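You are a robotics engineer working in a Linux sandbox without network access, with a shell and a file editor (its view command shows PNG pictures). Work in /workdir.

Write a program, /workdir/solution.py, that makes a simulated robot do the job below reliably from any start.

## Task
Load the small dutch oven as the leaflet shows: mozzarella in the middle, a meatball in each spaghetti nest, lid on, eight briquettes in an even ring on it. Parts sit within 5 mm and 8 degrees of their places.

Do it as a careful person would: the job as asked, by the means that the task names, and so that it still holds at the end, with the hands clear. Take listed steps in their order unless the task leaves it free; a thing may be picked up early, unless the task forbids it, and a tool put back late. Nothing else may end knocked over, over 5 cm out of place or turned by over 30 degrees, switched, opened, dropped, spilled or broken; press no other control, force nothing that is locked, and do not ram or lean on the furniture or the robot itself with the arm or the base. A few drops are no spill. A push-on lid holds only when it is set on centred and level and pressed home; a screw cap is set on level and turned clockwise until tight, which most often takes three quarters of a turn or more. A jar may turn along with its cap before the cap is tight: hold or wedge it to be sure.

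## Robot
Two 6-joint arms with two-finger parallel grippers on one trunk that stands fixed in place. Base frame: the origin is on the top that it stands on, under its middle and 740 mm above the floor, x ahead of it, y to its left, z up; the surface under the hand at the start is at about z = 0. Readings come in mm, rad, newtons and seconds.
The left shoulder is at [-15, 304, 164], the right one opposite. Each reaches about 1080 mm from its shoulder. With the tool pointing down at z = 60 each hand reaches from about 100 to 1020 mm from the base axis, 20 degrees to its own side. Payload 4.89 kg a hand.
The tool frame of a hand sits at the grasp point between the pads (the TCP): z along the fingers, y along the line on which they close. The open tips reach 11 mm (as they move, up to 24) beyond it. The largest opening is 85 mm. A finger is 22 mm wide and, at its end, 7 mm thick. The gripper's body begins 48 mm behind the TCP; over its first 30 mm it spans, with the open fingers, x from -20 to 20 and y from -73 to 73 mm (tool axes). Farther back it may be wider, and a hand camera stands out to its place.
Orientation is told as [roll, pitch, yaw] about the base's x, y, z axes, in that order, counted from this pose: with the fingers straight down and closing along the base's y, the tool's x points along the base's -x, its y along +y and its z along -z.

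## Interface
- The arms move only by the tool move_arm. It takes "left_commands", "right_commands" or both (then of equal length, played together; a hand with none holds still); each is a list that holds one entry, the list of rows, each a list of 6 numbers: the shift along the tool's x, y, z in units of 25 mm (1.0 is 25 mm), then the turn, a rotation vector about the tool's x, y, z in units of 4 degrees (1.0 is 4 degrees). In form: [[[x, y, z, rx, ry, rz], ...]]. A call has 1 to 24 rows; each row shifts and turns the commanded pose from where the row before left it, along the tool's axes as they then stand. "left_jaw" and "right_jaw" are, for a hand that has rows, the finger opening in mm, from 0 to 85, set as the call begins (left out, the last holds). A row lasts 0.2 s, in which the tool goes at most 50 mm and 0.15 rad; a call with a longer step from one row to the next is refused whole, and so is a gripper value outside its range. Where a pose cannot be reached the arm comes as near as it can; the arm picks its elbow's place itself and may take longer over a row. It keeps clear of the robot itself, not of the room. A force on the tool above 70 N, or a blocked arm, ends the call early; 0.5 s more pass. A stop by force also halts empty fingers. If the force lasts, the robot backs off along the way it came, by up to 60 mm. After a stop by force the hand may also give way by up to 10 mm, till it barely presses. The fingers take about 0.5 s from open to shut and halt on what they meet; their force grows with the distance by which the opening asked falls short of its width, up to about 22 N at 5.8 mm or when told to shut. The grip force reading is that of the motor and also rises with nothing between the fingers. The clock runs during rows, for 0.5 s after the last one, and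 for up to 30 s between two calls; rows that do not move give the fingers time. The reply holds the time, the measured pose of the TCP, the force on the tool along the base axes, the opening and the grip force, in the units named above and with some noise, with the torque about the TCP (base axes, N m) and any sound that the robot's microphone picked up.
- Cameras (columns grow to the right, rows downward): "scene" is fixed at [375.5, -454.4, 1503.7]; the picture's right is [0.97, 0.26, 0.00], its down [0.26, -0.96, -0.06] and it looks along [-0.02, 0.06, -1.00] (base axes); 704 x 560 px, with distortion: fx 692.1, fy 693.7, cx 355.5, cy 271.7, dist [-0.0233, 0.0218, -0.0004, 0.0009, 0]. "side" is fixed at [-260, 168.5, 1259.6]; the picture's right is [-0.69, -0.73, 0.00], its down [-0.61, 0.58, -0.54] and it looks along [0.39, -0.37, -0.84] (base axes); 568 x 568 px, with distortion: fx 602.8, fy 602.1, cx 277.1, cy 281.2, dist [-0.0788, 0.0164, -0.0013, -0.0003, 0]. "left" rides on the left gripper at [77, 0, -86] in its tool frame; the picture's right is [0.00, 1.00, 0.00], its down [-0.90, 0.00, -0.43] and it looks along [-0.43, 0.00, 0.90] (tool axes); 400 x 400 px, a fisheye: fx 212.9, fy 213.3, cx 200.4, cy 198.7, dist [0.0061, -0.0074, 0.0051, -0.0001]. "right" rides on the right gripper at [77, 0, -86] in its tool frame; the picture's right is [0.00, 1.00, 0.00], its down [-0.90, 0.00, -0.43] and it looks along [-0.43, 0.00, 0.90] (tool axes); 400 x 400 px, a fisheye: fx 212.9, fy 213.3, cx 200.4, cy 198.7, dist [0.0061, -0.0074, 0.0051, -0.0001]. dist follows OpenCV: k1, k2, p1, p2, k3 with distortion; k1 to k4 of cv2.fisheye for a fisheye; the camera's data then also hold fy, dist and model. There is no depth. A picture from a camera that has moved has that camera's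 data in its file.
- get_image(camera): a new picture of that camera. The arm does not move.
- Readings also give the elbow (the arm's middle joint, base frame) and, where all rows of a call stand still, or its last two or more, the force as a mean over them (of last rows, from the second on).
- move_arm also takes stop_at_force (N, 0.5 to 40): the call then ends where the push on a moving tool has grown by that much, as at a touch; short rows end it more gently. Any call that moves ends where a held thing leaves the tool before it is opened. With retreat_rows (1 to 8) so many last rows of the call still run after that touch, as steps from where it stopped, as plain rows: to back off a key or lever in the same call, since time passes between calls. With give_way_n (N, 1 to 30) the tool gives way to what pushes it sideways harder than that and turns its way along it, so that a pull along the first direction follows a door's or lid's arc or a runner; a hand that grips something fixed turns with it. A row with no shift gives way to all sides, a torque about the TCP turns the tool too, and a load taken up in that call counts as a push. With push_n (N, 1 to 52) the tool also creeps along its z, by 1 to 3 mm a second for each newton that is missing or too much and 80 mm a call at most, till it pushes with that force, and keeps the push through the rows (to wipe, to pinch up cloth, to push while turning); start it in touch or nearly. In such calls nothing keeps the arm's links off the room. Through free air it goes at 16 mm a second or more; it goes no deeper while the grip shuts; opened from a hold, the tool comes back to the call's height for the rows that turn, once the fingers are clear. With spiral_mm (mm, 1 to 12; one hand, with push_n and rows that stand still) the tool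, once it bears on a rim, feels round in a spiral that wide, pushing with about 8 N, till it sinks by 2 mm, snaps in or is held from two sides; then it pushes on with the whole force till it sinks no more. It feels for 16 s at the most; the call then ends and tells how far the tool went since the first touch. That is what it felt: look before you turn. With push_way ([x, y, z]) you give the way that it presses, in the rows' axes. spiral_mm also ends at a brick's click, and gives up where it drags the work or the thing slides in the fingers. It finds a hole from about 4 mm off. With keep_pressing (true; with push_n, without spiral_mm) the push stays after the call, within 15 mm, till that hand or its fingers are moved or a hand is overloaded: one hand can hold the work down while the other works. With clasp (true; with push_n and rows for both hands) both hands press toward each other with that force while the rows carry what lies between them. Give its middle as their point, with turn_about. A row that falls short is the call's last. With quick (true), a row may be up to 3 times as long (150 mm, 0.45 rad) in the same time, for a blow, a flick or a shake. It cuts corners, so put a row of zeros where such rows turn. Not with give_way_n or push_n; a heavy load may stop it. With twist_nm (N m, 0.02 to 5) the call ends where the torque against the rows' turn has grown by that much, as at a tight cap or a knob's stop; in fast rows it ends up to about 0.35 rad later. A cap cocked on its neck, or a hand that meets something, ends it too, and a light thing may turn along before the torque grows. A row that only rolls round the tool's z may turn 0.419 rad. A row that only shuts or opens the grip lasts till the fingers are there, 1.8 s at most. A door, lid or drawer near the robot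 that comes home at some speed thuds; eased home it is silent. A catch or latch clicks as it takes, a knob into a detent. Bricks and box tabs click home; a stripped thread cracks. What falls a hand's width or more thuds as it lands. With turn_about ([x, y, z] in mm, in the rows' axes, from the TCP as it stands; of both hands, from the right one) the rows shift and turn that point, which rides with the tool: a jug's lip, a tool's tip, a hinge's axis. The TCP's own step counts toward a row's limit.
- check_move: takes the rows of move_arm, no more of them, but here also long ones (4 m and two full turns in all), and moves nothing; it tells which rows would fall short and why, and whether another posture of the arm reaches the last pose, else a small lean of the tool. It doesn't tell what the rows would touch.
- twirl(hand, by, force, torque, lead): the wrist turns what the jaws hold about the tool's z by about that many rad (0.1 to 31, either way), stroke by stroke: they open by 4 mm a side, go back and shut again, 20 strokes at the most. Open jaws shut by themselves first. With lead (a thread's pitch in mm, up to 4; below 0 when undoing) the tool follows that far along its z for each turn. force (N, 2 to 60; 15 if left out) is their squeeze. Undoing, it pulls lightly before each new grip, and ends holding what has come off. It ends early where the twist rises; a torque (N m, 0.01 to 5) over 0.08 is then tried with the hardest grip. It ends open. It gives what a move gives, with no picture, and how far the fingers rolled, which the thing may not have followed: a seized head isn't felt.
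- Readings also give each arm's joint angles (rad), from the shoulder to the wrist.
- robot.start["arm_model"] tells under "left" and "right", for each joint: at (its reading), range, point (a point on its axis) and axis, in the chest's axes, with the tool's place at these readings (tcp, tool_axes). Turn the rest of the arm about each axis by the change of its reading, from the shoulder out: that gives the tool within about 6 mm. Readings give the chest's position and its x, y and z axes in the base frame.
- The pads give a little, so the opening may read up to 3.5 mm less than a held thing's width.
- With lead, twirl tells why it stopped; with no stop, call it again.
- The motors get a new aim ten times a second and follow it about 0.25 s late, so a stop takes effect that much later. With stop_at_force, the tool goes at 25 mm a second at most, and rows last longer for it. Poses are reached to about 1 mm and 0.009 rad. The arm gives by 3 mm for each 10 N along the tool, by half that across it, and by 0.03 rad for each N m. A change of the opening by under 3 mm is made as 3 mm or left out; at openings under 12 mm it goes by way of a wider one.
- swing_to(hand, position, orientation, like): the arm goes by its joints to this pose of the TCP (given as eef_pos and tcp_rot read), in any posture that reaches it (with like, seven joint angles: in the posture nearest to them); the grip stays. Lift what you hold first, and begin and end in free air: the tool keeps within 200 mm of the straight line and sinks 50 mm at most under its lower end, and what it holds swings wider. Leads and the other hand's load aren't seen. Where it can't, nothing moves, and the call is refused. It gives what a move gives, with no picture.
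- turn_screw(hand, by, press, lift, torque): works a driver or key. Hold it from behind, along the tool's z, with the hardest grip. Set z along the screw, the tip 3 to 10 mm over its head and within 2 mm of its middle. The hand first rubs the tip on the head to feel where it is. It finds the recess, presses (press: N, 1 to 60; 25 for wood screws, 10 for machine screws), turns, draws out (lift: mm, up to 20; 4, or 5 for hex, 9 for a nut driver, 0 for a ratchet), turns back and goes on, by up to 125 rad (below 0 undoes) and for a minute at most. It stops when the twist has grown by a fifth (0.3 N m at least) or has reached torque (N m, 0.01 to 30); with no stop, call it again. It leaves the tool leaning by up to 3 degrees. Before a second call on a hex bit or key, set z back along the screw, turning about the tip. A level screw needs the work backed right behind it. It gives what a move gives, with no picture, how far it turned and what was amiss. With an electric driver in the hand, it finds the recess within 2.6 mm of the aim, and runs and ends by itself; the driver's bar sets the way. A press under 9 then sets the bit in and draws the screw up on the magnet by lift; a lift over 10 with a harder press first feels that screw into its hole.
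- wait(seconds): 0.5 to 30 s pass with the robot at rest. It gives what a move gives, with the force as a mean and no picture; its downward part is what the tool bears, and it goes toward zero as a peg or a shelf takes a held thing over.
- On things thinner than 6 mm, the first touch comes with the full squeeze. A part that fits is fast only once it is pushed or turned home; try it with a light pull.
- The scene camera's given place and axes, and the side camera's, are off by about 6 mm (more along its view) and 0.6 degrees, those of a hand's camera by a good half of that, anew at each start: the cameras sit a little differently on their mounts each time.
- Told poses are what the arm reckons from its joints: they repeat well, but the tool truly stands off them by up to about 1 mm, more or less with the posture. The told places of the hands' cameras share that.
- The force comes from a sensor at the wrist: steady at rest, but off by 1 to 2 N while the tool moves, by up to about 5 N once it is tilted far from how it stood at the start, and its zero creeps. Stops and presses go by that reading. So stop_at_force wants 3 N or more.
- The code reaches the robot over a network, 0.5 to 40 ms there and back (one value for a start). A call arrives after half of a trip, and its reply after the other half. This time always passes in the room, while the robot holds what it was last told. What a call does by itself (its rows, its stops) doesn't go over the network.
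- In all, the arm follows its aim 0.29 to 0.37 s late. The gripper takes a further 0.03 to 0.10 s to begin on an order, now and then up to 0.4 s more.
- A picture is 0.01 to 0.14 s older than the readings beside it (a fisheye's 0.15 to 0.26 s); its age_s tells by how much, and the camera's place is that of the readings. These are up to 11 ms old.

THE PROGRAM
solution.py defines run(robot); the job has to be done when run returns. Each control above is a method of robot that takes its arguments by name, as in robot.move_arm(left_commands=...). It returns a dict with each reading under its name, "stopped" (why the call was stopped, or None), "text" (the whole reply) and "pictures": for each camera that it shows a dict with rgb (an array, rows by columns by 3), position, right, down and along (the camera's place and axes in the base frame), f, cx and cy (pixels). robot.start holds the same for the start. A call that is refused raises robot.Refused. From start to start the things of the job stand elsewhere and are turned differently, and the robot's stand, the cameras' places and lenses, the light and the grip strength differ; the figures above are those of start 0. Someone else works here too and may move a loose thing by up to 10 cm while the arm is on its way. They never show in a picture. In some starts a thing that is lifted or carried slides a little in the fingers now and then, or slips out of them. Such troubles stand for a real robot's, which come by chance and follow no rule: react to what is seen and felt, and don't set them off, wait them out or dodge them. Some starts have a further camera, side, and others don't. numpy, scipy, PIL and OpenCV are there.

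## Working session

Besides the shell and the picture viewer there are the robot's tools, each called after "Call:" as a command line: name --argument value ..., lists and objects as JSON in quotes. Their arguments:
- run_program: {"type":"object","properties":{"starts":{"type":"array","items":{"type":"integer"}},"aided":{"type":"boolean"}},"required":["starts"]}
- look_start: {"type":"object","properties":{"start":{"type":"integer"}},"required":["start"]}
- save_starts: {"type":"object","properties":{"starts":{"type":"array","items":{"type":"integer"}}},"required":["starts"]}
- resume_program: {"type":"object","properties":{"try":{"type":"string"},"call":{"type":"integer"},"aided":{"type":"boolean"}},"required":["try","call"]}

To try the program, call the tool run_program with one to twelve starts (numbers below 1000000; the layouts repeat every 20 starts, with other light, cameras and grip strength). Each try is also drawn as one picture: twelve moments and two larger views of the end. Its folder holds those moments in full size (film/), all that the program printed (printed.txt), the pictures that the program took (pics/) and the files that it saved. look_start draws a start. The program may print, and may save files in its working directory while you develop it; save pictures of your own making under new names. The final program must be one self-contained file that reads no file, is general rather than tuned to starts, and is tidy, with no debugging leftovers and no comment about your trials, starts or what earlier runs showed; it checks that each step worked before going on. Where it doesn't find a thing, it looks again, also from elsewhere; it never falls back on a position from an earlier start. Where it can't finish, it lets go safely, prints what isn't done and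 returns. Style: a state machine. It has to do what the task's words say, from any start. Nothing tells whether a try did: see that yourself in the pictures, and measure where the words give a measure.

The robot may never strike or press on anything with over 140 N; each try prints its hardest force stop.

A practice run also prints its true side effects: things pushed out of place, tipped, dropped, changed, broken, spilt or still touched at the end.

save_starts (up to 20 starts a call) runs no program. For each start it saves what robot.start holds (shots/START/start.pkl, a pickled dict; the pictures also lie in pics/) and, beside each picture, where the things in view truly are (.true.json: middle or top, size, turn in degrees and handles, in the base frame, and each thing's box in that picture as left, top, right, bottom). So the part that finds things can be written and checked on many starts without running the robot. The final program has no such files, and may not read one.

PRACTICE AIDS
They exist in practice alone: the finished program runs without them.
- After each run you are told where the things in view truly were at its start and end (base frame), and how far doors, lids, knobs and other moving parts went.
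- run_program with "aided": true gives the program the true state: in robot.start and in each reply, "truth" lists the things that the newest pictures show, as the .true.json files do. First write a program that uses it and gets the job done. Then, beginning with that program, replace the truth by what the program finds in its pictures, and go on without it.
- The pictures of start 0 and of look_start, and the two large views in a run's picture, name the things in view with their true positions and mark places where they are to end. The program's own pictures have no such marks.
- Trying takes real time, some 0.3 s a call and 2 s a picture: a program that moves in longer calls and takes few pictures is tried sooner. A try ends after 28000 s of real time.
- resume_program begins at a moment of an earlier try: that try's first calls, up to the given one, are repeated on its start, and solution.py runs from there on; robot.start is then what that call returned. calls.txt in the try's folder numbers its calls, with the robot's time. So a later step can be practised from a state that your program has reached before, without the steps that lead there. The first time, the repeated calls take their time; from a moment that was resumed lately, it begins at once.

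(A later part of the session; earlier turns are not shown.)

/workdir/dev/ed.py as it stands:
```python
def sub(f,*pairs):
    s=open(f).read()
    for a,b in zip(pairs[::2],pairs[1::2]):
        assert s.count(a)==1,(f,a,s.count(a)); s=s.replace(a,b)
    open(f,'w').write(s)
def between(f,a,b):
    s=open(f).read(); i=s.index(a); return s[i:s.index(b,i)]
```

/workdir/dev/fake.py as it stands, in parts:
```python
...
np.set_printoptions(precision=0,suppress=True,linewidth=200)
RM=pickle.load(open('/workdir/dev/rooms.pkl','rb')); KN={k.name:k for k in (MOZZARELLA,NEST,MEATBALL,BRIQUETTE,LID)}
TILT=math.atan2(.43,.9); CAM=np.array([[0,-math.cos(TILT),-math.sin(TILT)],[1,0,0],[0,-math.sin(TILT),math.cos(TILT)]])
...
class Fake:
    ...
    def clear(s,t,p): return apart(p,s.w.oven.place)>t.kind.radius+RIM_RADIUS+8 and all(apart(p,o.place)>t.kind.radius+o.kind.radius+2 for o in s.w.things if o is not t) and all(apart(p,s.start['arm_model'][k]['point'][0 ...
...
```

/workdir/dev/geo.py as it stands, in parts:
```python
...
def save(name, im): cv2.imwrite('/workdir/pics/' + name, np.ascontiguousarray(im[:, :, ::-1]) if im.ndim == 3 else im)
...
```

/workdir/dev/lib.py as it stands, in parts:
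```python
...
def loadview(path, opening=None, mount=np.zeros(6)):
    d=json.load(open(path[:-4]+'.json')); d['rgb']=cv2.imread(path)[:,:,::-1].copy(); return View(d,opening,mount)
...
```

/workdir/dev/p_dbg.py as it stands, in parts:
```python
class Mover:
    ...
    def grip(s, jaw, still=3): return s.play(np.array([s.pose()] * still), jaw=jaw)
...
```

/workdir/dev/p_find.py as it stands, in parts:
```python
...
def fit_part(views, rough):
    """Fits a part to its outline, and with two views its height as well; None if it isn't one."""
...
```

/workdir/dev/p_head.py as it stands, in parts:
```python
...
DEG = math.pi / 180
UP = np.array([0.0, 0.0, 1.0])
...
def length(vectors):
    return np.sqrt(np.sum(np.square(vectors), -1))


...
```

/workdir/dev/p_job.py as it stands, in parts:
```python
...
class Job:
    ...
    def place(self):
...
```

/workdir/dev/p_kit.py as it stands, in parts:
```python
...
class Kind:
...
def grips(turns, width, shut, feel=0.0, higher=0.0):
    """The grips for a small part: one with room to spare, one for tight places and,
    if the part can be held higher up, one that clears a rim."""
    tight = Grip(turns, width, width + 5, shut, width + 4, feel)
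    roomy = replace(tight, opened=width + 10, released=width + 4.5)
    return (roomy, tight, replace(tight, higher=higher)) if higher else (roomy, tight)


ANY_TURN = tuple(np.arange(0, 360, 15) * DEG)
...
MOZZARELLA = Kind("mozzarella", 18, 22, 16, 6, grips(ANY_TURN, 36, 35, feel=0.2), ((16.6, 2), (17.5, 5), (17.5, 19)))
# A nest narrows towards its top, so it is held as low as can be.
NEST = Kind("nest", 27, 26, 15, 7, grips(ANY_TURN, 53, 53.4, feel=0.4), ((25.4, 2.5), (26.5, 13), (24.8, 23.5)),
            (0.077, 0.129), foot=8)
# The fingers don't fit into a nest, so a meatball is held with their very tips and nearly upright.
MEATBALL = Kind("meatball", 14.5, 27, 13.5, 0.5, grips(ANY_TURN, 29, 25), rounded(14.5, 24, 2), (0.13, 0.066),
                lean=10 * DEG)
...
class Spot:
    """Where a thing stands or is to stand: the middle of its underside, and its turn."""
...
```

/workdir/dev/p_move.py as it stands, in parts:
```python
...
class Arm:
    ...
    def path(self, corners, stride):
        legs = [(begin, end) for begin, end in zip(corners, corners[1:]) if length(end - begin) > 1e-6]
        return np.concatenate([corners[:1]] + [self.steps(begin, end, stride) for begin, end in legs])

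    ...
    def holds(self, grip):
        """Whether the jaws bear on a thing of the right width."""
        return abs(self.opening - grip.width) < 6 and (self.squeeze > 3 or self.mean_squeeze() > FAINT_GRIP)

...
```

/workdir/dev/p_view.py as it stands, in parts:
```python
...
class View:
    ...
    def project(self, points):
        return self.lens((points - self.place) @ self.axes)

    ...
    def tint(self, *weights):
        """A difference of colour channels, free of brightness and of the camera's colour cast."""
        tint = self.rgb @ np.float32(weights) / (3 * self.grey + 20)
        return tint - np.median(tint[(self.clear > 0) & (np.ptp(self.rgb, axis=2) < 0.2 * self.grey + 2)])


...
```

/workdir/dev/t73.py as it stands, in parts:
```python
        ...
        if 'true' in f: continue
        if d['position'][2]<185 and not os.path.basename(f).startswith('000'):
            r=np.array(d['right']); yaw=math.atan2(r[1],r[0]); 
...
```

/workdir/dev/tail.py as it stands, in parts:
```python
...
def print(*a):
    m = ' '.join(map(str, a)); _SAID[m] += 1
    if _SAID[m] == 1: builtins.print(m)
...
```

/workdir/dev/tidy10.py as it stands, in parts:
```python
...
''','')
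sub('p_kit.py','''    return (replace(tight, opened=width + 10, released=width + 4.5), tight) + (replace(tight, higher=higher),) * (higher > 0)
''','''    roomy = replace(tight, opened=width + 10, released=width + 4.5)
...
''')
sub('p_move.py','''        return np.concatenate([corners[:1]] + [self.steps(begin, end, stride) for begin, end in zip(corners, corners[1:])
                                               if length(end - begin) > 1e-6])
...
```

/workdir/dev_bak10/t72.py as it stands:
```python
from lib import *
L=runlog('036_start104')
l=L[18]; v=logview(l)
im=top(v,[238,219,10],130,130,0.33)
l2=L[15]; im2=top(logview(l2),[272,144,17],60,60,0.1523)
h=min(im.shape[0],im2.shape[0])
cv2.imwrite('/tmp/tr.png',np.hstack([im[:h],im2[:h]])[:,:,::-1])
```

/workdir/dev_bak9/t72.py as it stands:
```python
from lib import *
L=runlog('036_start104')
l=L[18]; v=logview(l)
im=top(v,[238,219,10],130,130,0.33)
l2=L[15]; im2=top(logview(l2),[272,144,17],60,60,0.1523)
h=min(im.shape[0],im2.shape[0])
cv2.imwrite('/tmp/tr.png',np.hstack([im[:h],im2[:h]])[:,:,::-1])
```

Call:
run_program --starts '[86,136,140,119]' --aided true

```text
start 86: the program ran to its end; ended at 454 s after 311 calls; force stops 0; side effects: none; picture: runs/053_start86/film.png
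truly, at the start (base frame, mm): small oven lid middle [236.0, -814.0, 26.0], turned 116.0 degrees; mozzarella piece middle [167.0, -115.0, 15.0], turned 106.0 degrees; spaghetti nest middle [237.0, -104.0, 17.0], turned -74.0 degrees; frozen meatball middle [184.0, -173.0, 18.0], turned -74.0 degrees; spaghetti nest middle [259.0, -183.0, 17.0], turned -4.0 degrees; frozen meatball middle [200.0, -231.0, 18.0], turned 26.0 degrees; spaghetti nest middle [281.0, -262.0, 17.0], turned 66.0 degrees; frozen meatball middle [216.0, -288.0, 18.0], turned 126.0 degrees; quick-light briquette middle [418.0, -85.0, 17.0], turned -89.0 degrees; quick-light briquette middle [418.0, -153.0, 17.0], turned -85.0 degrees; quick-light briquette middle [418.0, -221.0, 17.0], turned -92.0 degrees; quick-light briquette middle [417.0, -289.0, 17.0], turned -95.0 degrees; quick-light briquette middle [486.0, -85.0, 17.0], turned -97.0 degrees; quick-light briquette middle [486.0, -153.0, 17.0], turned -96.0 degrees; quick-light briquette middle [486.0, -221.0, 17.0], turned -91.0 degrees; quick-light briquette middle [485.0, -289.0, 17.0], turned -97.0 degrees
truly, at the end (base frame, mm): small oven lid middle [236.0, -814.0, 26.0], turned 116.0 degrees; mozzarella piece middle [167.0, -115.0, 15.0], turned 106.0 degrees; spaghetti nest middle [237.0, -103.0, 17.0], turned -73.0 degrees; frozen meatball middle [184.0, -173.0, 18.0], turned -74.0 degrees; spaghetti nest middle [260.0, -182.0, 17.0], turned -5.0 degrees; frozen meatball middle [200.0, -231.0, 18.0], turned 26.0 degrees; spaghetti nest middle [281.0, -263.0, 17.0], turned 67.0 degrees; frozen meatball middle [216.0, -288.0, 18.0], turned 126.0 degrees; quick-light briquette middle [418.0, -85.0, 17.0], turned -89.0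 degrees; quick-light briquette middle [418.0, -153.0, 17.0], turned -85.0 degrees; quick-light briquette middle [418.0, -221.0, 17.0], turned -92.0 degrees; quick-light briquette middle [417.0, -289.0, 17.0], turned -95.0 degrees; quick-light briquette middle [486.0, -85.0, 17.0], turned -97.0 degrees; quick-light briquette middle [486.0, -153.0, 17.0], turned -96.0 degrees; quick-light briquette middle [486.0, -221.0, 17.0], turned -91.0 degrees; quick-light briquette middle [485.0, -289.0, 17.0], turned -97.0 degrees
50.5 e5.5>49.0 b9.8>49.5 e8.8>49.0 b11.6>48.5 e10.1>48.5 b9.7>48.0
50.5 e9.7>51.0 b10.1>50.5 e10.6>50.5 b11.4>50.5 e9.0>51.0 b7.8>49.5
51.0 e10.0>51.5 b8.9>50.5 e10.3>51.0 b10.4>51.5 e8.8>50.5 b11.3>50.5

start 136: the program ran to its end; ended at 390 s after 262 calls; force stops 0; side effects: none; picture: runs/053_start136/film.png
truly, at the start (base frame, mm): small oven lid middle [290.0, -481.0, 26.0], turned -159.0 degrees; mozzarella piece middle [159.0, 192.0, 15.0], turned 87.0 degrees; spaghetti nest middle [229.0, 180.0, 17.0], turned -93.0 degrees; frozen meatball middle [156.0, 132.0, 18.0], turned -93.0 degrees; spaghetti nest middle [224.0, 98.0, 17.0], turned -23.0 degrees; frozen meatball middle [152.0, 72.0, 18.0], turned 7.0 degrees; spaghetti nest middle [219.0, 16.0, 17.0], turned 47.0 degrees; frozen meatball middle [149.0, 12.0, 18.0], turned 107.0 degrees; quick-light briquette middle [416.0, 202.0, 17.0], turned -84.0 degrees; quick-light briquette middle [422.0, 134.0, 17.0], turned -80.0 degrees; quick-light briquette middle [428.0, 66.0, 17.0], turned -87.0 degrees; quick-light briquette middle [434.0, -2.0, 17.0], turned -90.0 degrees; quick-light briquette middle [484.0, 207.0, 17.0], turned -92.0 degrees;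 quick-light briquette middle [489.0, 140.0, 17.0], turned -91.0 degrees; quick-light briquette middle [495.0, 72.0, 17.0], turned -86.0 degrees; quick-light briquette middle [501.0, 4.0, 17.0], turned -92.0 degrees
truly, at the end (base frame, mm): small oven lid middle [290.0, -481.0, 26.0], turned -159.0 degrees; mozzarella piece middle [159.0, 192.0, 15.0], turned 87.0 degrees; spaghetti nest middle [228.0, 180.0, 17.0], turned -94.0 degrees; frozen meatball middle [156.0, 132.0, 18.0], turned -93.0 degrees; spaghetti nest middle [224.0, 97.0, 17.0], turned -24.0 degrees; frozen meatball middle [152.0, 72.0, 18.0], turned 7.0 degrees; spaghetti nest middle [219.0, 15.0, 17.0], turned 43.0 degrees; frozen meatball middle [149.0, 12.0, 18.0], turned 107.0 degrees; quick-light briquette middle [416.0, 202.0, 17.0], turned -84.0 degrees; quick-light briquette middle [422.0, 134.0, 17.0], turned -80.0 degrees; quick-light briquette middle [428.0, 66.0, 17.0], turned -87.0 degrees; quick-light briquette middle [434.0, -2.0, 17.0], turned -90.0 degrees; quick-light briquette middle [484.0, 207.0, 17.0], turned -92.0 degrees; quick-light briquette middle [489.0, 140.0, 17.0], turned -91.0 degrees; quick-light briquette middle [495.0, 72.0, 17.0], turned -86.0 degrees; quick-light briquette middle [501.0, 4.0, 17.0], turned -92.0 degrees
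51.5 e9.2>51.0 b8.5>51.5 e7.7>51.0 b8.7>51.5 e7.5>51.0 b8.4>51.0
52.5 e6.3>53.0 b8.0>52.5 e7.6>52.5 b8.5>52.5 e6.8>52.0 b8.6>52.5
53.5 e7.1>53.0 b8.7>53.5 e7.5>52.5 b8.9>53.0 e7.8>52.5 b8.8>52.5

start 140: the program ran to its end; ended at 409 s after 278 calls; force stops 0; side effects: none; picture: runs/053_start140/film.png
truly, at the start (base frame, mm): small oven lid middle [244.0, -683.0, 26.0], turned 104.0 degrees; mozzarella piece middle [240.0, -7.0, 15.0], turned 65.0 degrees; spaghetti nest middle [300.0, -44.0, 17.0], turned -115.0 degrees; frozen meatball middle [214.0, -61.0, 18.0], turned -115.0 degrees; spaghetti nest middle [265.0, -118.0, 17.0], turned -45.0 degrees; frozen meatball middle [188.0, -116.0, 18.0], turned -15.0 degrees; spaghetti nest middle [230.0, -193.0, 17.0], turned 25.0 degrees; frozen meatball middle [163.0, -170.0, 18.0], turned 85.0 degrees; quick-light briquette middle [436.0, -4.0, 17.0], turned -83.0 degrees; quick-light briquette middle [443.0, -72.0, 17.0], turned -79.0 degrees; quick-light briquette middle [450.0, -140.0, 17.0], turned -86.0 degrees; quick-light briquette middle [457.0, -207.0, 17.0], turned -89.0 degrees; quick-light briquette middle [504.0, 3.0, 17.0], turned -91.0 degrees; quick-light briquette middle [511.0, -65.0, 17.0], turned -90.0 degrees; quick-light briquette middle [517.0, -133.0, 17.0], turned -85.0 degrees; quick-light briquette middle [524.0, -200.0, 17.0], turned -91.0 degrees
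truly, at the end (base frame, mm): small oven lid middle [244.0, -683.0, 26.0], turned 104.0 degrees; mozzarella piece middle [240.0, -7.0, 15.0], turned 65.0 degrees; spaghetti nest middle [301.0, -44.0, 17.0], turned -115.0 degrees; frozen meatball middle [214.0, -61.0, 18.0], turned -115.0 degrees; spaghetti nest middle [266.0, -120.0, 17.0], turned -46.0 degrees; frozen meatball middle [188.0, -116.0, 18.0], turned -15.0 degrees; spaghetti nest middle [230.0, -193.0, 17.0], turned 27.0 degrees; frozen meatball middle [163.0, -170.0, 18.0], turned 85.0 degrees; quick-light briquette middle [436.0, -4.0, 17.0], turned -83.0 degrees; quick-light briquette middle [443.0, -72.0, 17.0], turned -79.0 degrees; quick-light briquette middle [450.0, -140.0, 17.0], turned -86.0 degrees; quick-light briquette middle [457.0, -207.0, 17.0], turned -89.0 degrees; quick-light briquette middle [504.0, 3.0, 17.0], turned -91.0 degrees; quick-light briquette middle [511.0, -65.0, 17.0], turned -90.0 degrees; quick-light briquette middle [517.0, -133.0, 17.0], turned -85.0 degrees; quick-light briquette middle [524.0, -200.0, 17.0], turned -91.0 degrees
52.0 e11.2>52.5 b9.6>52.5 e9.1>52.0 b11.3>52.5 e7.0>52.0 b8.8>51.5
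51.0 e9.1>50.5 b11.1>50.5 e13.4>51.0 b9.7>51.0 e9.9>51.5 b8.7>51.0
50.5 e11.8>51.0 b9.1>50.5 e11.6>51.0 b8.5>50.5 e10.7>50.5 b9.8>51.0

start 119: the program ran to its end; ended at 467 s after 298 calls; force stops 0; side effects: none; picture: runs/053_start119/film.png
truly, at the start (base frame, mm): small oven lid middle [348.0, -413.0, 26.0], turned -116.0 degrees; mozzarella piece middle [185.0, 286.0, 15.0], turned 98.0 degrees; spaghetti nest middle [255.0, 288.0, 17.0], turned -82.0 degrees; frozen meatball middle [193.0, 226.0, 18.0], turned -82.0 degrees; spaghetti nest middle [267.0, 207.0, 17.0], turned -12.0 degrees; frozen meatball middle [202.0, 167.0, 18.0], turned 18.0 degrees; spaghetti nest middle [279.0, 125.0, 17.0], turned 58.0 degrees; frozen meatball middle [211.0, 107.0, 18.0], turned 118.0 degrees; quick-light briquette middle [410.0, 285.0, 17.0], turned -85.0 degrees; quick-light briquette middle [415.0, 218.0, 17.0], turned -81.0 degrees; quick-light briquette middle [420.0, 150.0, 17.0], turned -88.0 degrees; quick-light briquette middle [425.0, 82.0, 17.0], turned -91.0 degrees; quick-light briquette middle [478.0, 290.0, 17.0], turned -93.0 degrees; quick-light briquette middle [483.0, 222.0, 17.0], turned -92.0 degrees; quick-light briquette middle [488.0, 155.0, 17.0], turned -87.0 degrees; quick-light briquette middle [492.0, 87.0, 17.0], turned -93.0 degrees
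truly, at the end (base frame, mm): small oven lid middle [348.0, -413.0, 26.0], turned -116.0 degrees; mozzarella piece middle [185.0, 286.0, 15.0], turned 98.0 degrees; spaghetti nest middle [255.0, 287.0, 17.0], turned -83.0 degrees; frozen meatball middle [193.0, 226.0, 18.0], turned -82.0 degrees; spaghetti nest middle [266.0, 207.0, 17.0], turned -12.0 degrees; frozen meatball middle [202.0, 167.0, 18.0], turned 18.0 degrees; spaghetti nest middle [278.0, 126.0, 17.0], turned 59.0 degrees; frozen meatball middle [211.0, 108.0, 18.0], turned 118.0 degrees; quick-light briquette middle [410.0, 285.0, 17.0], turned -85.0 degrees; quick-light briquette middle [415.0, 218.0, 17.0], turned -81.0 degrees; quick-light briquette middle [420.0, 150.0, 17.0], turned -88.0 degrees; quick-light briquette middle [425.0, 82.0, 17.0], turned -91.0 degrees; quick-light briquette middle [478.0, 290.0, 17.0], turned -93.0 degrees; quick-light briquette middle [483.0, 222.0, 17.0], turned -92.0 degrees; quick-light briquette middle [488.0, 155.0, 17.0], turned -87.0 degrees; quick-light briquette middle [492.0, 87.0, 17.0], turned -93.0 degrees
50.5 e8.5>50.5 b12.8>50.5 e8.6>51.0 b9.7>50.5 e9.1>50.5 b9.8>50.5
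50.5 e11.3>50.5 b9.5>50.5 e11.9>50.0 b12.4>50.0 e12.1>50.0 b12.6>50.5
52.5 e10.8>53.0 b8.8>52.5 e10.8>52.5 b9.2>53.0 e8.3>52.0 b10.1>52.5
```

```bash
cd /workdir/dev
python - <<'E'
from ed import sub
sub('p_kit.py','''# A nest narrows towards its top, so it is held as low as can be.
NEST = Kind("nest", 27, 26, 15, 7, grips(ANY_TURN, 53, 53.4, feel=0.4), ((25.4, 2.5), (26.5, 13), (24.8, 23.5)),
''','''# A nest narrows towards its top, so it is held as low as can be, and snugly.
NEST = Kind("nest", 27, 26, 15, 7, grips(ANY_TURN, 53, 46.3), ((25.4, 2.5), (26.5, 13), (24.8, 23.5)),
''')
sub('p_move.py','abs(self.opening - grip.width) < 6 and','abs(self.opening - grip.width) < 8 and')
E
python - <<'E'
from lib import *
import warnings
for f in sorted(glob.glob('/workdir/runs/049_start142/pics/00*.png')):
    v=loadview(f,85 if 't.png' in f else None); m=(v.clear>0)&(np.ptp(v.rgb,axis=2)<0.2*v.grey+2)
    print(os.path.basename(f),'neutral share %.2f'%(m.sum()/v.clear.sum()),np.median(v.rgb[v.clear>0],0))
sh=[]
for d in sorted(glob.glob('/workdir/runs/0[1-4]*_start*')):
    for f in glob.glob(d+'/pics/000_[rl]*.png'):
        v=loadview(f,85); m=(v.clear>0)&(np.ptp(v.rgb,axis=2)<0.2*v.grey+2); sh.append((round(m.sum()/v.clear.sum(),2),d[14:]))
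print(sorted(sh)[:5])
E
python t72.py 049_start134 418,-420,0 MEATBALL 300 2>&1 | cut -c1-200 | head -24
```

```text
000_left.png neutral share 0.80 [103.0299   102.32746   96.673256]
000_right.png neutral share 0.86 [137.04137 137.65475 130.179  ]
000_scene.png neutral share 0.90 [142.30038 144.20242 135.79857]
000_side.png neutral share 0.00 [138.34744 145.65341  92.26666]
007_right.png neutral share 0.87 [123.08891  121.687386 115.41998 ]
[(np.float64(0.55), '013_start28'), (np.float64(0.55), '014_start28'), (np.float64(0.61), '035_start102'), (np.float64(0.7), '013_start31'), (np.float64(0.72), '013_start27')]
300_right.png d 250 slant 21 [] [1.9000e-02 1.5000e-02 2.6076e+01] white 133
312_right.png d 276 slant 26 [] [2.1000e-02 8.0000e-03 3.1584e+01] white 146
331_right.png d 465 slant 45 [] [-1.0000e-03  3.0000e-03  6.0942e+01] white 178
334_right.png d 276 slant 26 [] [2.0000e-02 1.0000e-02 3.1718e+01] white 140
337_right.png d 249 slant 21 [] [1.1000e-02 3.0000e-03 3.2278e+01] white 127
341_right.png d 294 slant 48 [] [1.0000e-02 1.8000e-02 5.8976e+01] white 180
345_right.png d 292 slant 53 [] [1.5000e-02 1.2000e-02 5.8783e+01] white 145
352_right.png d 292 slant 22 [] [2.5000e-02 1.7000e-02 3.0265e+01] white 151
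361_right.png d 277 slant 26 [] [2.3000e-02 9.0000e-03 3.2194e+01] white 147
376_right.png d 319 slant 32 [] [3.1000e-02 2.4000e-02 2.7264e+01] white 166
385_right.png d 276 slant 26 [] [2.2000e-02 1.2000e-02 2.8988e+01] white 135
406_right.png d 349 slant 19 [(array([-2.,  1.,  0.]), None)] [ 0.12   0.062 38.409] white 180
409_right.png d 277 slant 26 [] [2.1000e-02 1.0000e-02 3.4905e+01] white 156
415_right.png d 349 slant 19 [(array([ 5.5, -2. ,  0. ]), None)] [ 0.128  0.066 50.071] white 184
421_right.png d 254 slant 20 [] [1.0000e-02 2.0000e-03 3.0149e+01] white 171
426_right.png d 263 slant 42 [] [ 8.0000e-03 -6.0000e-03  3.0198e+01] white 113
434_right.png d 266 slant 24 [] [1.8000e-02 1.6000e-02 3.1467e+01] white 142
443_right.png d 276 slant 26 [] [1.9000e-02 1.0000e-02 3.0945e+01] white 151
446_right.png d 250 slant 21 [] [1.400e-02 7.000e-03 2.978e+01] white 136
449_right.png d 348 slant 19 [(array([-0.5,  7. ,  0. ]), None)] [ 0.125  0.061 37.578] white 167
452_right.png d 465 slant 45 [(array([-8. , -0.5,  0. ]), np.float32(0.83))] [7.1000e-02 3.9000e-02 4.5054e+01] white 176
455_right.png d 198 slant 1 [(array([1., 4., 0.]), np.float32(1.0))] [ 0.132  0.069 42.293] white 183
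465_right.png d 276 slant 26 [] [1.5000e-02 6.0000e-03 3.5626e+01] white 166
468_right.png d 388 slant 18 [(array([-0.5,  2.5,  0. ]), None)] [4.6000e-02 2.7000e-02 3.4679e+01] white 164
```

View /workdir/pics/o72.png

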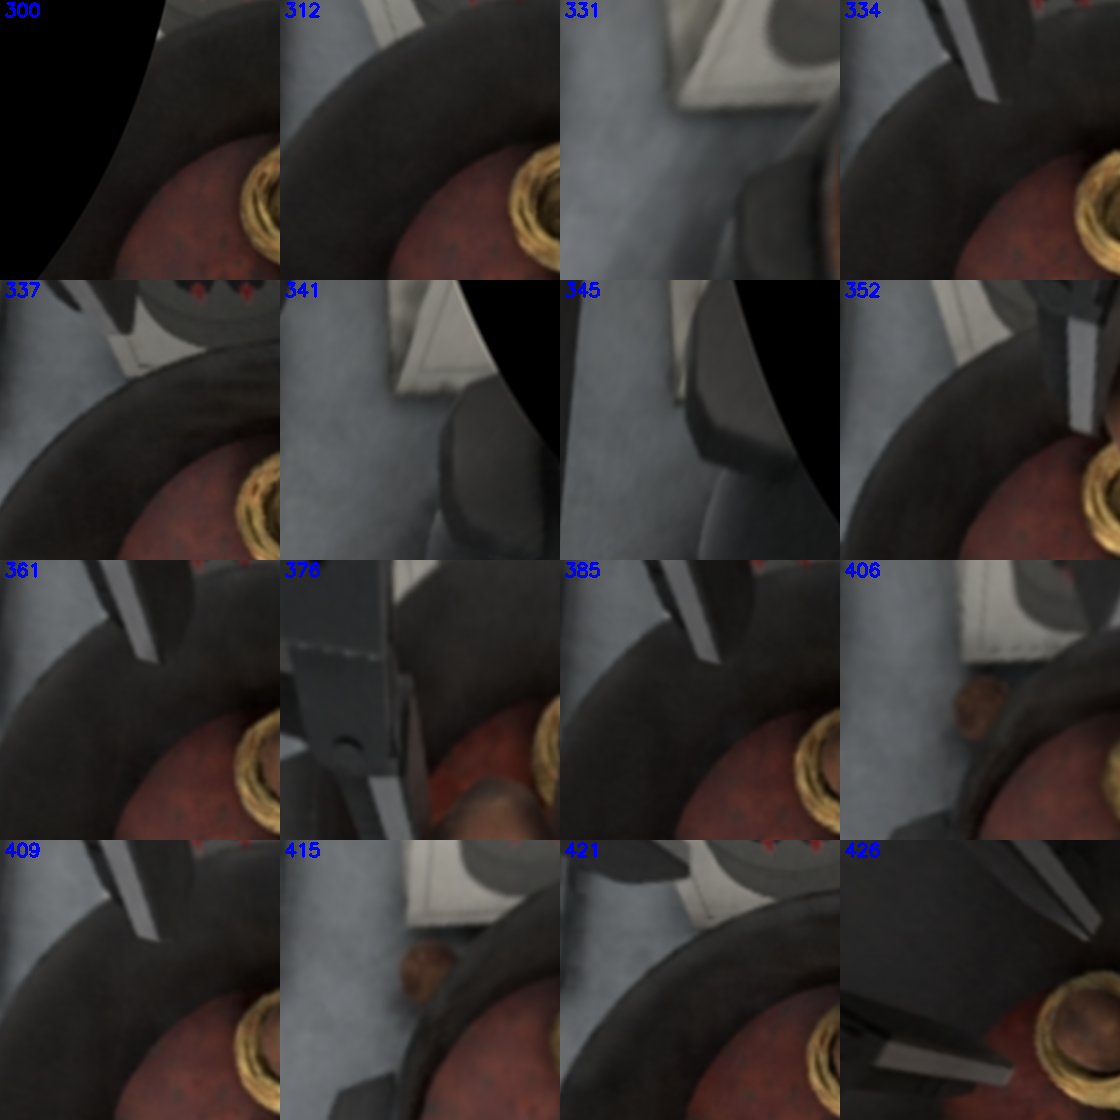

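```bash
cd /workdir/dev
python - <<'E'
from lib import *
P=np.array([418,-420,0.])
fs=[f for f in sorted(glob.glob('/workdir/runs/049_start134/pics/*t.png')) if int(os.path.basename(f)[:3])>=455]
ims=[];prev=None
for f in fs:
    v=loadview(f,39 )
    if length(v.place-P)>230: continue
    d=json.load(open(f[:-4]+'.json')); tilt=math.atan2(.43,.9); z=-np.array(d['down'])*math.sin(tilt)+np.array(d['along'])*math.cos(tilt); x=-np.array(d['down'])*math.cos(tilt)-np.array(d['along'])*math.sin(tilt)
    tcp=np.array(d['position'])-77*x+86*z
    im=cv2.imread(f)[:,:,::-1].copy(); im=(255*(im/255.)**0.7).astype(np.uint8); im[v.clear==0]//=2
    u=v.project(P+UP*13); cv2.circle(im,tuple(u.round().astype(int)),24,(0,255,0),1); cv2.putText(im,os.path.basename(f)[:3],(4,16),0,0.6,(0,0,255),2); ims.append(cv2.resize(im,(300,300)))
    s=fit_part([v],Spot(P+UP*4,0,MEATBALL))
    s2=prev and tcp[2]<85 and fit_part([prev[0],v],prev[1] or Spot(P+UP*4,0,MEATBALL))
    print(os.path.basename(f),tcp.round(),'yaw %.0f lean %.0f'%(math.atan2(-d['right'][0],d['right'][1])/DEG,math.acos(-z[2])/DEG),s and (s.place.round(1),round(float(s.match),2)),'pair',s2 and (s2.place.round(1),round(float(s2.match),2)))
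    if tcp[2]>=85: prev=(v,s)
ims=ims[:8]
save('o72.png',np.vstack([np.hstack(ims[:4]),np.hstack(ims[4:8])]))
print(pickle.load(open('rooms.pkl','rb'))[14][:3])
E
```

```text
455_right.png [ 401. -470.   96.] yaw -105 lean 13 (array([ 419. , -416.3,    4. ]), 1.0) pair None
483_right.png [ 418. -365.   96.] yaw 90 lean 13 (array([ 418.9, -424.2,    4. ]), 1.0) pair False
487_right.png [ 421. -417.   76.] yaw 30 lean 7 None pair NoneTraceback (most recent call last):
  File "<stdin>", line 14, in <module>
ValueError: math domain error
```

View /workdir/pics/o72.png

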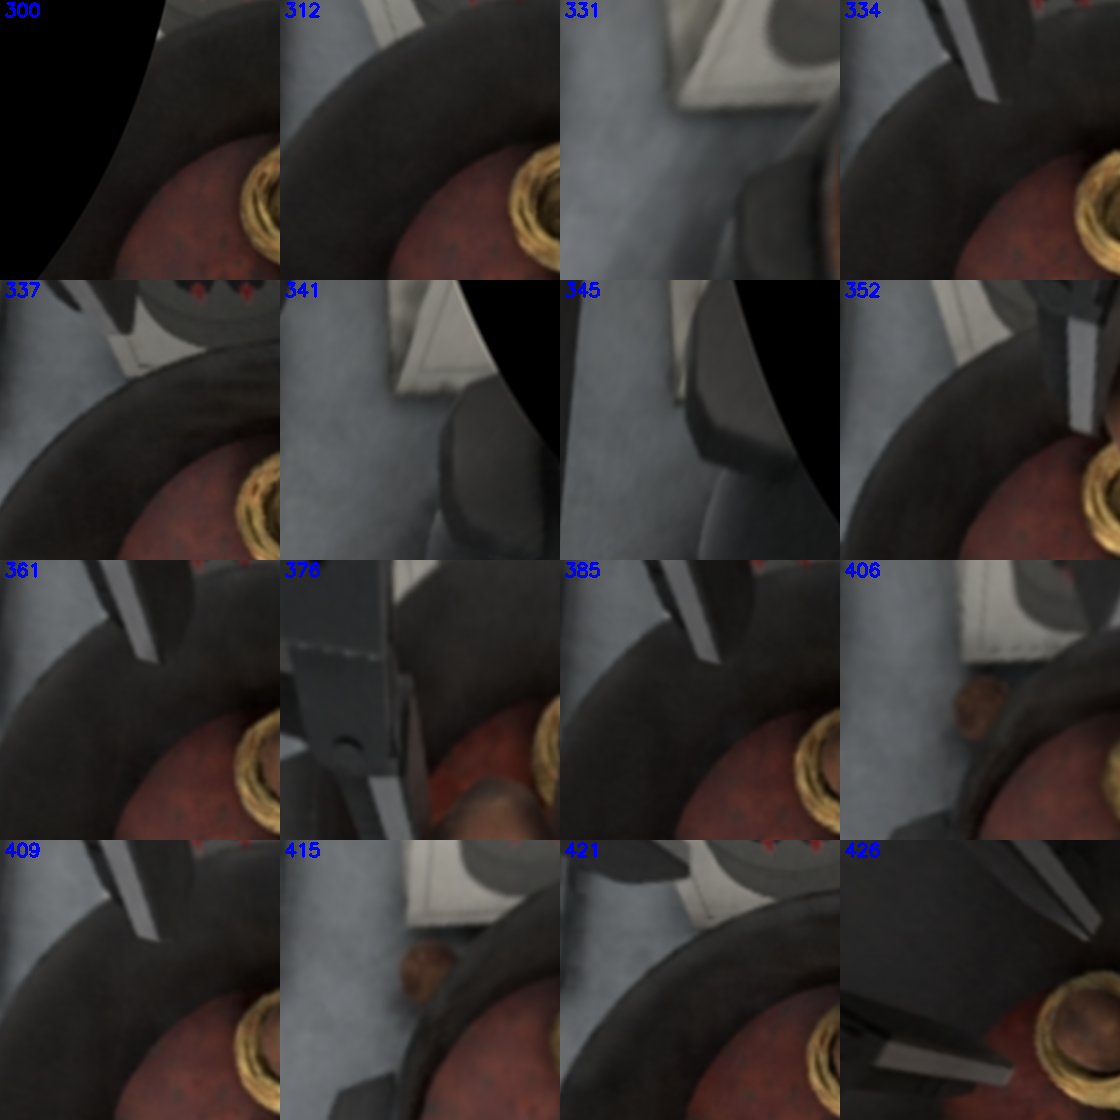

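```bash
cd /workdir/dev; ./build.sh; wc -l p_*.py ../solution.py; cat build.sh; cat p_head.py p_view.py p_kit.py
```

```text
1640 /workdir/solution.py
    94 p_arm.py
    40 p_dbg.py
   343 p_find.py
    69 p_head.py
   497 p_job.py
    97 p_kit.py
   299 p_move.py
   111 p_room.py
   130 p_view.py
  1640 ../solution.py
  3320 total
#!/bin/bash
# build.sh [cheat flags | -]  : with an argument adds the dev tail
cd /workdir/dev
cat p_head.py p_view.py p_kit.py p_find.py p_arm.py p_room.py p_move.py p_job.py > /workdir/solution.py
if [ -n "$1" ]; then sed "s/__CHEAT__/'$1'/" tail.py >> /workdir/solution.py; fi
python -m py_compile /workdir/solution.py && wc -l /workdir/solution.py
"""Loads the small dutch oven: mozzarella, nests, meatballs, lid and a ring of briquettes.

Lengths are in mm and angles in rad, in the robot's base frame. A pose is
[x, y, z, yaw, lean]: the jaws always close level, and the wrist leans towards the yaw.
"""
import math
from collections import Counter
from dataclasses import dataclass, field, replace
from enum import Enum, auto
from functools import cached_property
from itertools import islice

import cv2
import numpy as np
from scipy import ndimage
from scipy.optimize import least_squares
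from scipy.spatial.transform import Rotation

DEG = math.pi / 180
UP = np.array([0.0, 0.0, 1.0])
TOOL_DOWN = np.diag([-1.0, 1.0, -1.0])
CAMERA_IN_TOOL = np.array([77.0, 0.0, -86.0])

# Sizes of the kit. The lid's heights count from its underside.
RIM_RADIUS, RIM_Z, SAUCE_RADIUS, SAUCE_Z, EAR_REACH, EAR_Z = 103.8, 104.1, 87.8, 33.4, 128.0, 95.0
LID_RADIUS, LID_FACE, LID_EDGE, LID_TOP, LID_SEAT = 107.0, 11.2, 22.5, 51.0, 99.0
BAR_LENGTH, BAR_WIDTH = 50.0, 13.0
PAGE_WIDTH, PAGE_HEIGHT, PAGE_LEAN = 420.0, 297.0, 30 * DEG
TRAY_Z, NEST_FLOOR = 4.0, 11.5

# The leaflet's plan.
NEST_RING, BRIQUETTE_RING = 52.3, 71.3


def wrap(angle, period=2 * math.pi):
    return (angle + period / 2) % period - period / 2


def heading(angle):
    """Level unit vector(s) at an angle about the base's z."""
    return np.stack([np.cos(angle), np.sin(angle), np.zeros_like(angle, float)], -1)


def length(vectors):
    return np.sqrt(np.sum(np.square(vectors), -1))


def apart(points, others):
    """Distance in plan."""
    return length(np.asarray(points)[..., :2] - np.asarray(others)[..., :2])


def at_height(point, z):
    return np.array([point[0], point[1], z], float)


def tool_axes(poses):
    """The tool's x, y and z as the columns of a matrix."""
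    ahead, lean = heading(poses[..., 3]), poses[..., 4, None]
    return np.stack([UP * np.sin(lean) - ahead * np.cos(lean),
                     heading(poses[..., 3] + math.pi / 2),
                     -UP * np.cos(lean) - ahead * np.sin(lean)], -1)


def tip_reach(opening):
    """How far the finger tips reach beyond the TCP."""
    return 24.3 - 57.15 * (1 - math.sqrt(1 - ((opening / 2 - 5.7) / 57.15) ** 2))


# ---------------------------------------------------------------- cameras

class View:
    """A picture with its camera. For a hand's camera, opening is that of the fingers."""

    def __init__(self, picture, opening=None, mount=np.zeros(6)):
        self.rgb = cv2.GaussianBlur(picture["rgb"].astype(np.float32), (0, 0), 0.7)
        left, _, right = np.linalg.svd(np.array([picture[k] for k in ("right", "down", "along")]).T)
        self.told = np.array(picture["position"], float), left @ right
        self.focal = np.array([picture["f"], picture.get("fy", picture["f"])])
        self.middle = np.array([picture["cx"], picture["cy"]])
        self.dist = np.array(picture.get("dist", np.zeros(5)), float)
        self.fisheye = picture.get("model") == "fisheye"
        self.remount(mount)
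        self.clear = np.zeros(self.rgb.shape[:2], np.uint8)
        self.clear[4:-4, 4:-4] = 1
        if opening is not None:
            self.hide_gripper(opening)

    def remount(self, mount):
        """Corrects the told place by a shift and a turn in the camera's own axes."""
        place, axes = self.told
        self.place = place + axes @ mount[:3]
        self.axes = axes @ Rotation.from_rotvec(mount[3:]).as_matrix()

    def hide_gripper(self, opening):
        rows, columns = np.indices(self.clear.shape)
        self.clear[np.hypot(columns - self.middle[0], rows - self.middle[1]) > 228] = 0
        tilt = math.atan2(0.43, 0.90)
        turn = np.array([[0, -math.cos(tilt), -math.sin(tilt)], [1, 0, 0],
                         [0, -math.sin(tilt), math.cos(tilt)]])
        half, tip = opening / 2, tip_reach(opening)
        finger = [(12, half - 1.5, tip + 2), (12, half + 9, tip + 2), (12, half + 16, tip - 22),
                  (12, half + 16, tip - 45), (12, half - 1.5, tip - 45)]
        linkage = [(20, half - 1.5, tip - 43), (20, half + 28, tip - 40), (20, half + 52, tip - 66),
                   (20, 110, -85), (20, 0, -85)]
        body = [(20, 0, -52), (20, 60, -52), (20, 60, -110), (20, 0, -110)]
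        for outline in (finger, linkage, body):
            for side in (-1, 1):
                corners = np.array([(x * way, y * side, z) for x, y, z in outline for way in (-1, 1)])
                pixels = self.lens((corners - CAMERA_IN_TOOL) @ turn)
                cv2.fillConvexPoly(self.clear, cv2.convexHull(pixels.round().astype(np.int32)), 0)

    def lens(self, points):
        """Pixels of points in the camera's axes."""
        if self.fisheye:
            radius = length(points[..., :2]) + 1e-9
            angle = np.arctan2(radius, points[..., 2])
            bent = angle * np.polyval([*self.dist[3::-1], 1], angle ** 2)
            return points[..., :2] * (bent / radius)[..., None] * self.focal + self.middle
        k1, k2, p1, p2, k3 = self.dist
        x, y = np.moveaxis(points[..., :2] / np.maximum(points[..., 2:], 1.0), -1, 0).clip(-1.2, 1.2)
        square = x * x + y * y
        gain = np.polyval([k3, k2, k1, 1], square)
        return np.stack([x * gain + 2 * p1 * x * y + p2 * (square + 2 * x * x),
                         y * gain + 2 * p2 * x * y + p1 * (square + 2 * y * y)], -1) * self.focal + self.middle

    def project(self, points):
        return self.lens((points - self.place) @ self.axes)

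    def rays(self, pixels):
        """Unit lines of sight through the pixels of a hand's camera."""
        flat = (pixels - self.middle) / self.focal
        bent = angle = length(flat) + 1e-9
        for _ in range(5):
            angle = bent / np.polyval([*self.dist[3::-1], 1], angle ** 2)
        return np.concatenate([flat * (np.sin(angle) / bent)[..., None], np.cos(angle)[..., None]], -1) @ self.axes.T

    def sample(self, image, points):
        """The image's values at a 2D array of points, and which of these are in clear sight."""
        pixels = self.project(points).astype(np.float32)
        return (cv2.remap(image, pixels, None, cv2.INTER_CUBIC),
                cv2.remap(self.clear, pixels, None, cv2.INTER_NEAREST) > 0)

    @cached_property
    def grey(self):
        return self.rgb.mean(2)

    @cached_property
    def shade(self):
        return np.log(self.grey + 8)

    @cached_property
    def white(self):
        """The grey level of the bright things in view."""
        return np.percentile(self.grey[self.clear > 0], 90)

    @cached_property
    def red(self):
        return self.tint(1, -1, 0)

    @cached_property
    def green(self):
        return self.tint(0, 1, -1)

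    def tint(self, *weights):
        """A difference of colour channels, free of brightness and of the camera's colour cast."""
        tint = self.rgb @ np.float32(weights) / (3 * self.grey + 20)
        return tint - np.median(tint[(self.clear > 0) & (np.ptp(self.rgb, axis=2) < 0.2 * self.grey + 2)])


def level_grid(centre, half_x, half_y, step):
    """Points of a level patch; rows run along x and columns along y."""
    x, y = np.meshgrid(np.arange(-half_x, half_x + 1e-6, step), np.arange(-half_y, half_y + 1e-6, step),
                       indexing="ij")
    return centre + np.stack([x, y, np.zeros_like(x)], -1)


def disc_mean(values, seen, inner, outer, step):
    """Mean of the seen values in a ring round each cell, and the share of the ring that is seen."""
    span = np.arange(-math.ceil(outer / step), math.ceil(outer / step) + 1) * step
    radius = np.hypot(*np.meshgrid(span, span))
    kernel = ((radius >= inner) & (radius <= outer)).astype(np.float32)
    total, share = (cv2.filter2D(image.astype(np.float32), -1, kernel / kernel.sum(), borderType=cv2.BORDER_CONSTANT)
                    for image in (values * seen, seen))
    return total / np.maximum(share, 0.02), share


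def trace(view, image, points, outward, reach):
    """How far out from each point the image rises most steeply, how steeply, and if that is in sight."""
    step = max(0.25, reach / 24)
    offsets = np.arange(-reach, reach + 1e-6, step)
    values, seen = view.sample(image, points[:, None] + outward[:, None] * offsets[:, None])
    slope = ndimage.gaussian_filter(values, (1, 2), order=(0, 1), mode=("wrap", "nearest")) / step
    best, rows = slope[:, 1:-1].argmax(1) + 1, np.arange(len(points))
    before, peak, after = (slope[rows, best + shift] for shift in (-1, 0, 1))
    fine = (before - after) / np.minimum(2 * (before - 2 * peak + after), -1e-9)
    return offsets[best] + step * fine.clip(-1, 1), peak, seen.all(1)


# ---------------------------------------------------------------- the kit

@dataclass(frozen=True)
class Grip:
    """One way to take a thing, with the openings to come with, to ask for and to let go with."""
    turns: tuple  # yaws of the hand against the thing's
    width: float
    opened: float
    shut: float
    released: float
    feel: float = 0.0    # on a thing that dents or breaks, the jaws feel on from `shut` in steps of this
    higher: float = 0.0  # it holds the thing this much above the usual point


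@dataclass(frozen=True)
class Kind:
    name: str
    radius: float
    height: float
    grip_z: float         # the pads hold it this far above its underside ...
    bite: float           # ... and the tips reach this far past that point
    grips: tuple
    profile: tuple = ()   # (radius, z) of the edges that can make its outline
    colour: tuple = None  # red less green and green less blue, where it has a colour
    period: float = 0.0   # it looks the same after this turn; 0 if it is round
    lean: float = 25 * DEG  # a lean of the wrist beyond this is unwelcome
    foot: float = 0.0     # the tips stay this far above its underside, to clear the rim of its tray


def rounded(radius, height, power):
    """The profile of a body that bulges like a ball (power 2) or a pillow."""
    return tuple((radius * (1 - abs(share) ** power) ** (1 / power), height * (1 + share) / 2)
                 for share in np.linspace(-0.9, 0.9, 19))


def grips(turns, width, shut, feel=0.0, higher=0.0):
    """The grips for a small part: one with room to spare, one for tight places and,
    if the part can be held higher up, one that clears a rim."""
    tight = Grip(turns, width, width + 5, shut, width + 4, feel)
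    roomy = replace(tight, opened=width + 10, released=width + 4.5)
    return (roomy, tight, replace(tight, higher=higher)) if higher else (roomy, tight)


ANY_TURN = tuple(np.arange(0, 360, 15) * DEG)
SQUARE_TURNS = tuple(np.arange(0, 360, 90) * DEG)
MOZZARELLA = Kind("mozzarella", 18, 22, 16, 6, grips(ANY_TURN, 36, 35, feel=0.2), ((16.6, 2), (17.5, 5), (17.5, 19)))
# A nest narrows towards its top, so it is held as low as can be, and snugly.
NEST = Kind("nest", 27, 26, 15, 7, grips(ANY_TURN, 53, 46.3), ((25.4, 2.5), (26.5, 13), (24.8, 23.5)),
            (0.077, 0.129), foot=8)
# The fingers don't fit into a nest, so a meatball is held with their very tips and nearly upright.
MEATBALL = Kind("meatball", 14.5, 27, 13.5, 0.5, grips(ANY_TURN, 29, 25), rounded(14.5, 24, 2), (0.13, 0.066),
                lean=10 * DEG)
BRIQUETTE = Kind("briquette", 22, 26, 13, 4, grips(SQUARE_TURNS, 40.5, 35, higher=3.5), rounded(21.2, 24, 2.6),
                 period=math.pi / 2)
LID = Kind("lid", LID_RADIUS, LID_TOP, 45, 16, (Grip(SQUARE_TURNS[::2], BAR_WIDTH, 34, 0, 30),
                                                Grip(SQUARE_TURNS[1::2], BAR_LENGTH, 68, 0, 64)), period=math.pi)
FOOD = (MOZZARELLA, NEST, MEATBALL)


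@dataclass(eq=False)
class Spot:
    """Where a thing stands or is to stand: the middle of its underside, and its turn."""
    place: np.ndarray
    yaw: float = 0.0
    kind: Kind = None
    brim: float = 0.0  # the finger tips have to stay above this
    axis: np.ndarray = field(default_factory=UP.copy)
    match: float = 1.0  # the share of its outline that showed in the picture

    @property
    def tilt(self):
        return math.acos(np.clip(self.axis[2], -1, 1))

    @property
    def overturned(self):
        return self.axis[2] < 0

    @property
    def middle(self):
        return self.place + UP * self.kind.height / 2


def grip_poses(spot, grip, turns, leans):
    """Poses that hold a thing on a spot, for all pairs of turn and lean."""
    poses = np.zeros((len(turns), len(leans), 5))
    poses[..., 3], poses[..., 4] = spot.yaw + np.array(turns)[:, None], leans
    poses[..., :3] = (spot.place + UP * (spot.kind.grip_z + grip.higher)
                      - tool_axes(poses)[..., 2] * (tip_reach(grip.width) - spot.kind.bite))
    lowest = poses[..., 2] - tip_reach(grip.width) * np.cos(leans) - 11 * abs(np.sin(leans))
    poses[..., 2] += np.maximum(max(spot.brim, spot.place[2] + spot.kind.foot) - lowest, 0)
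    return poses


def raised(poses, height):
    return poses + np.array([0, 0, height, 0, 0])
```

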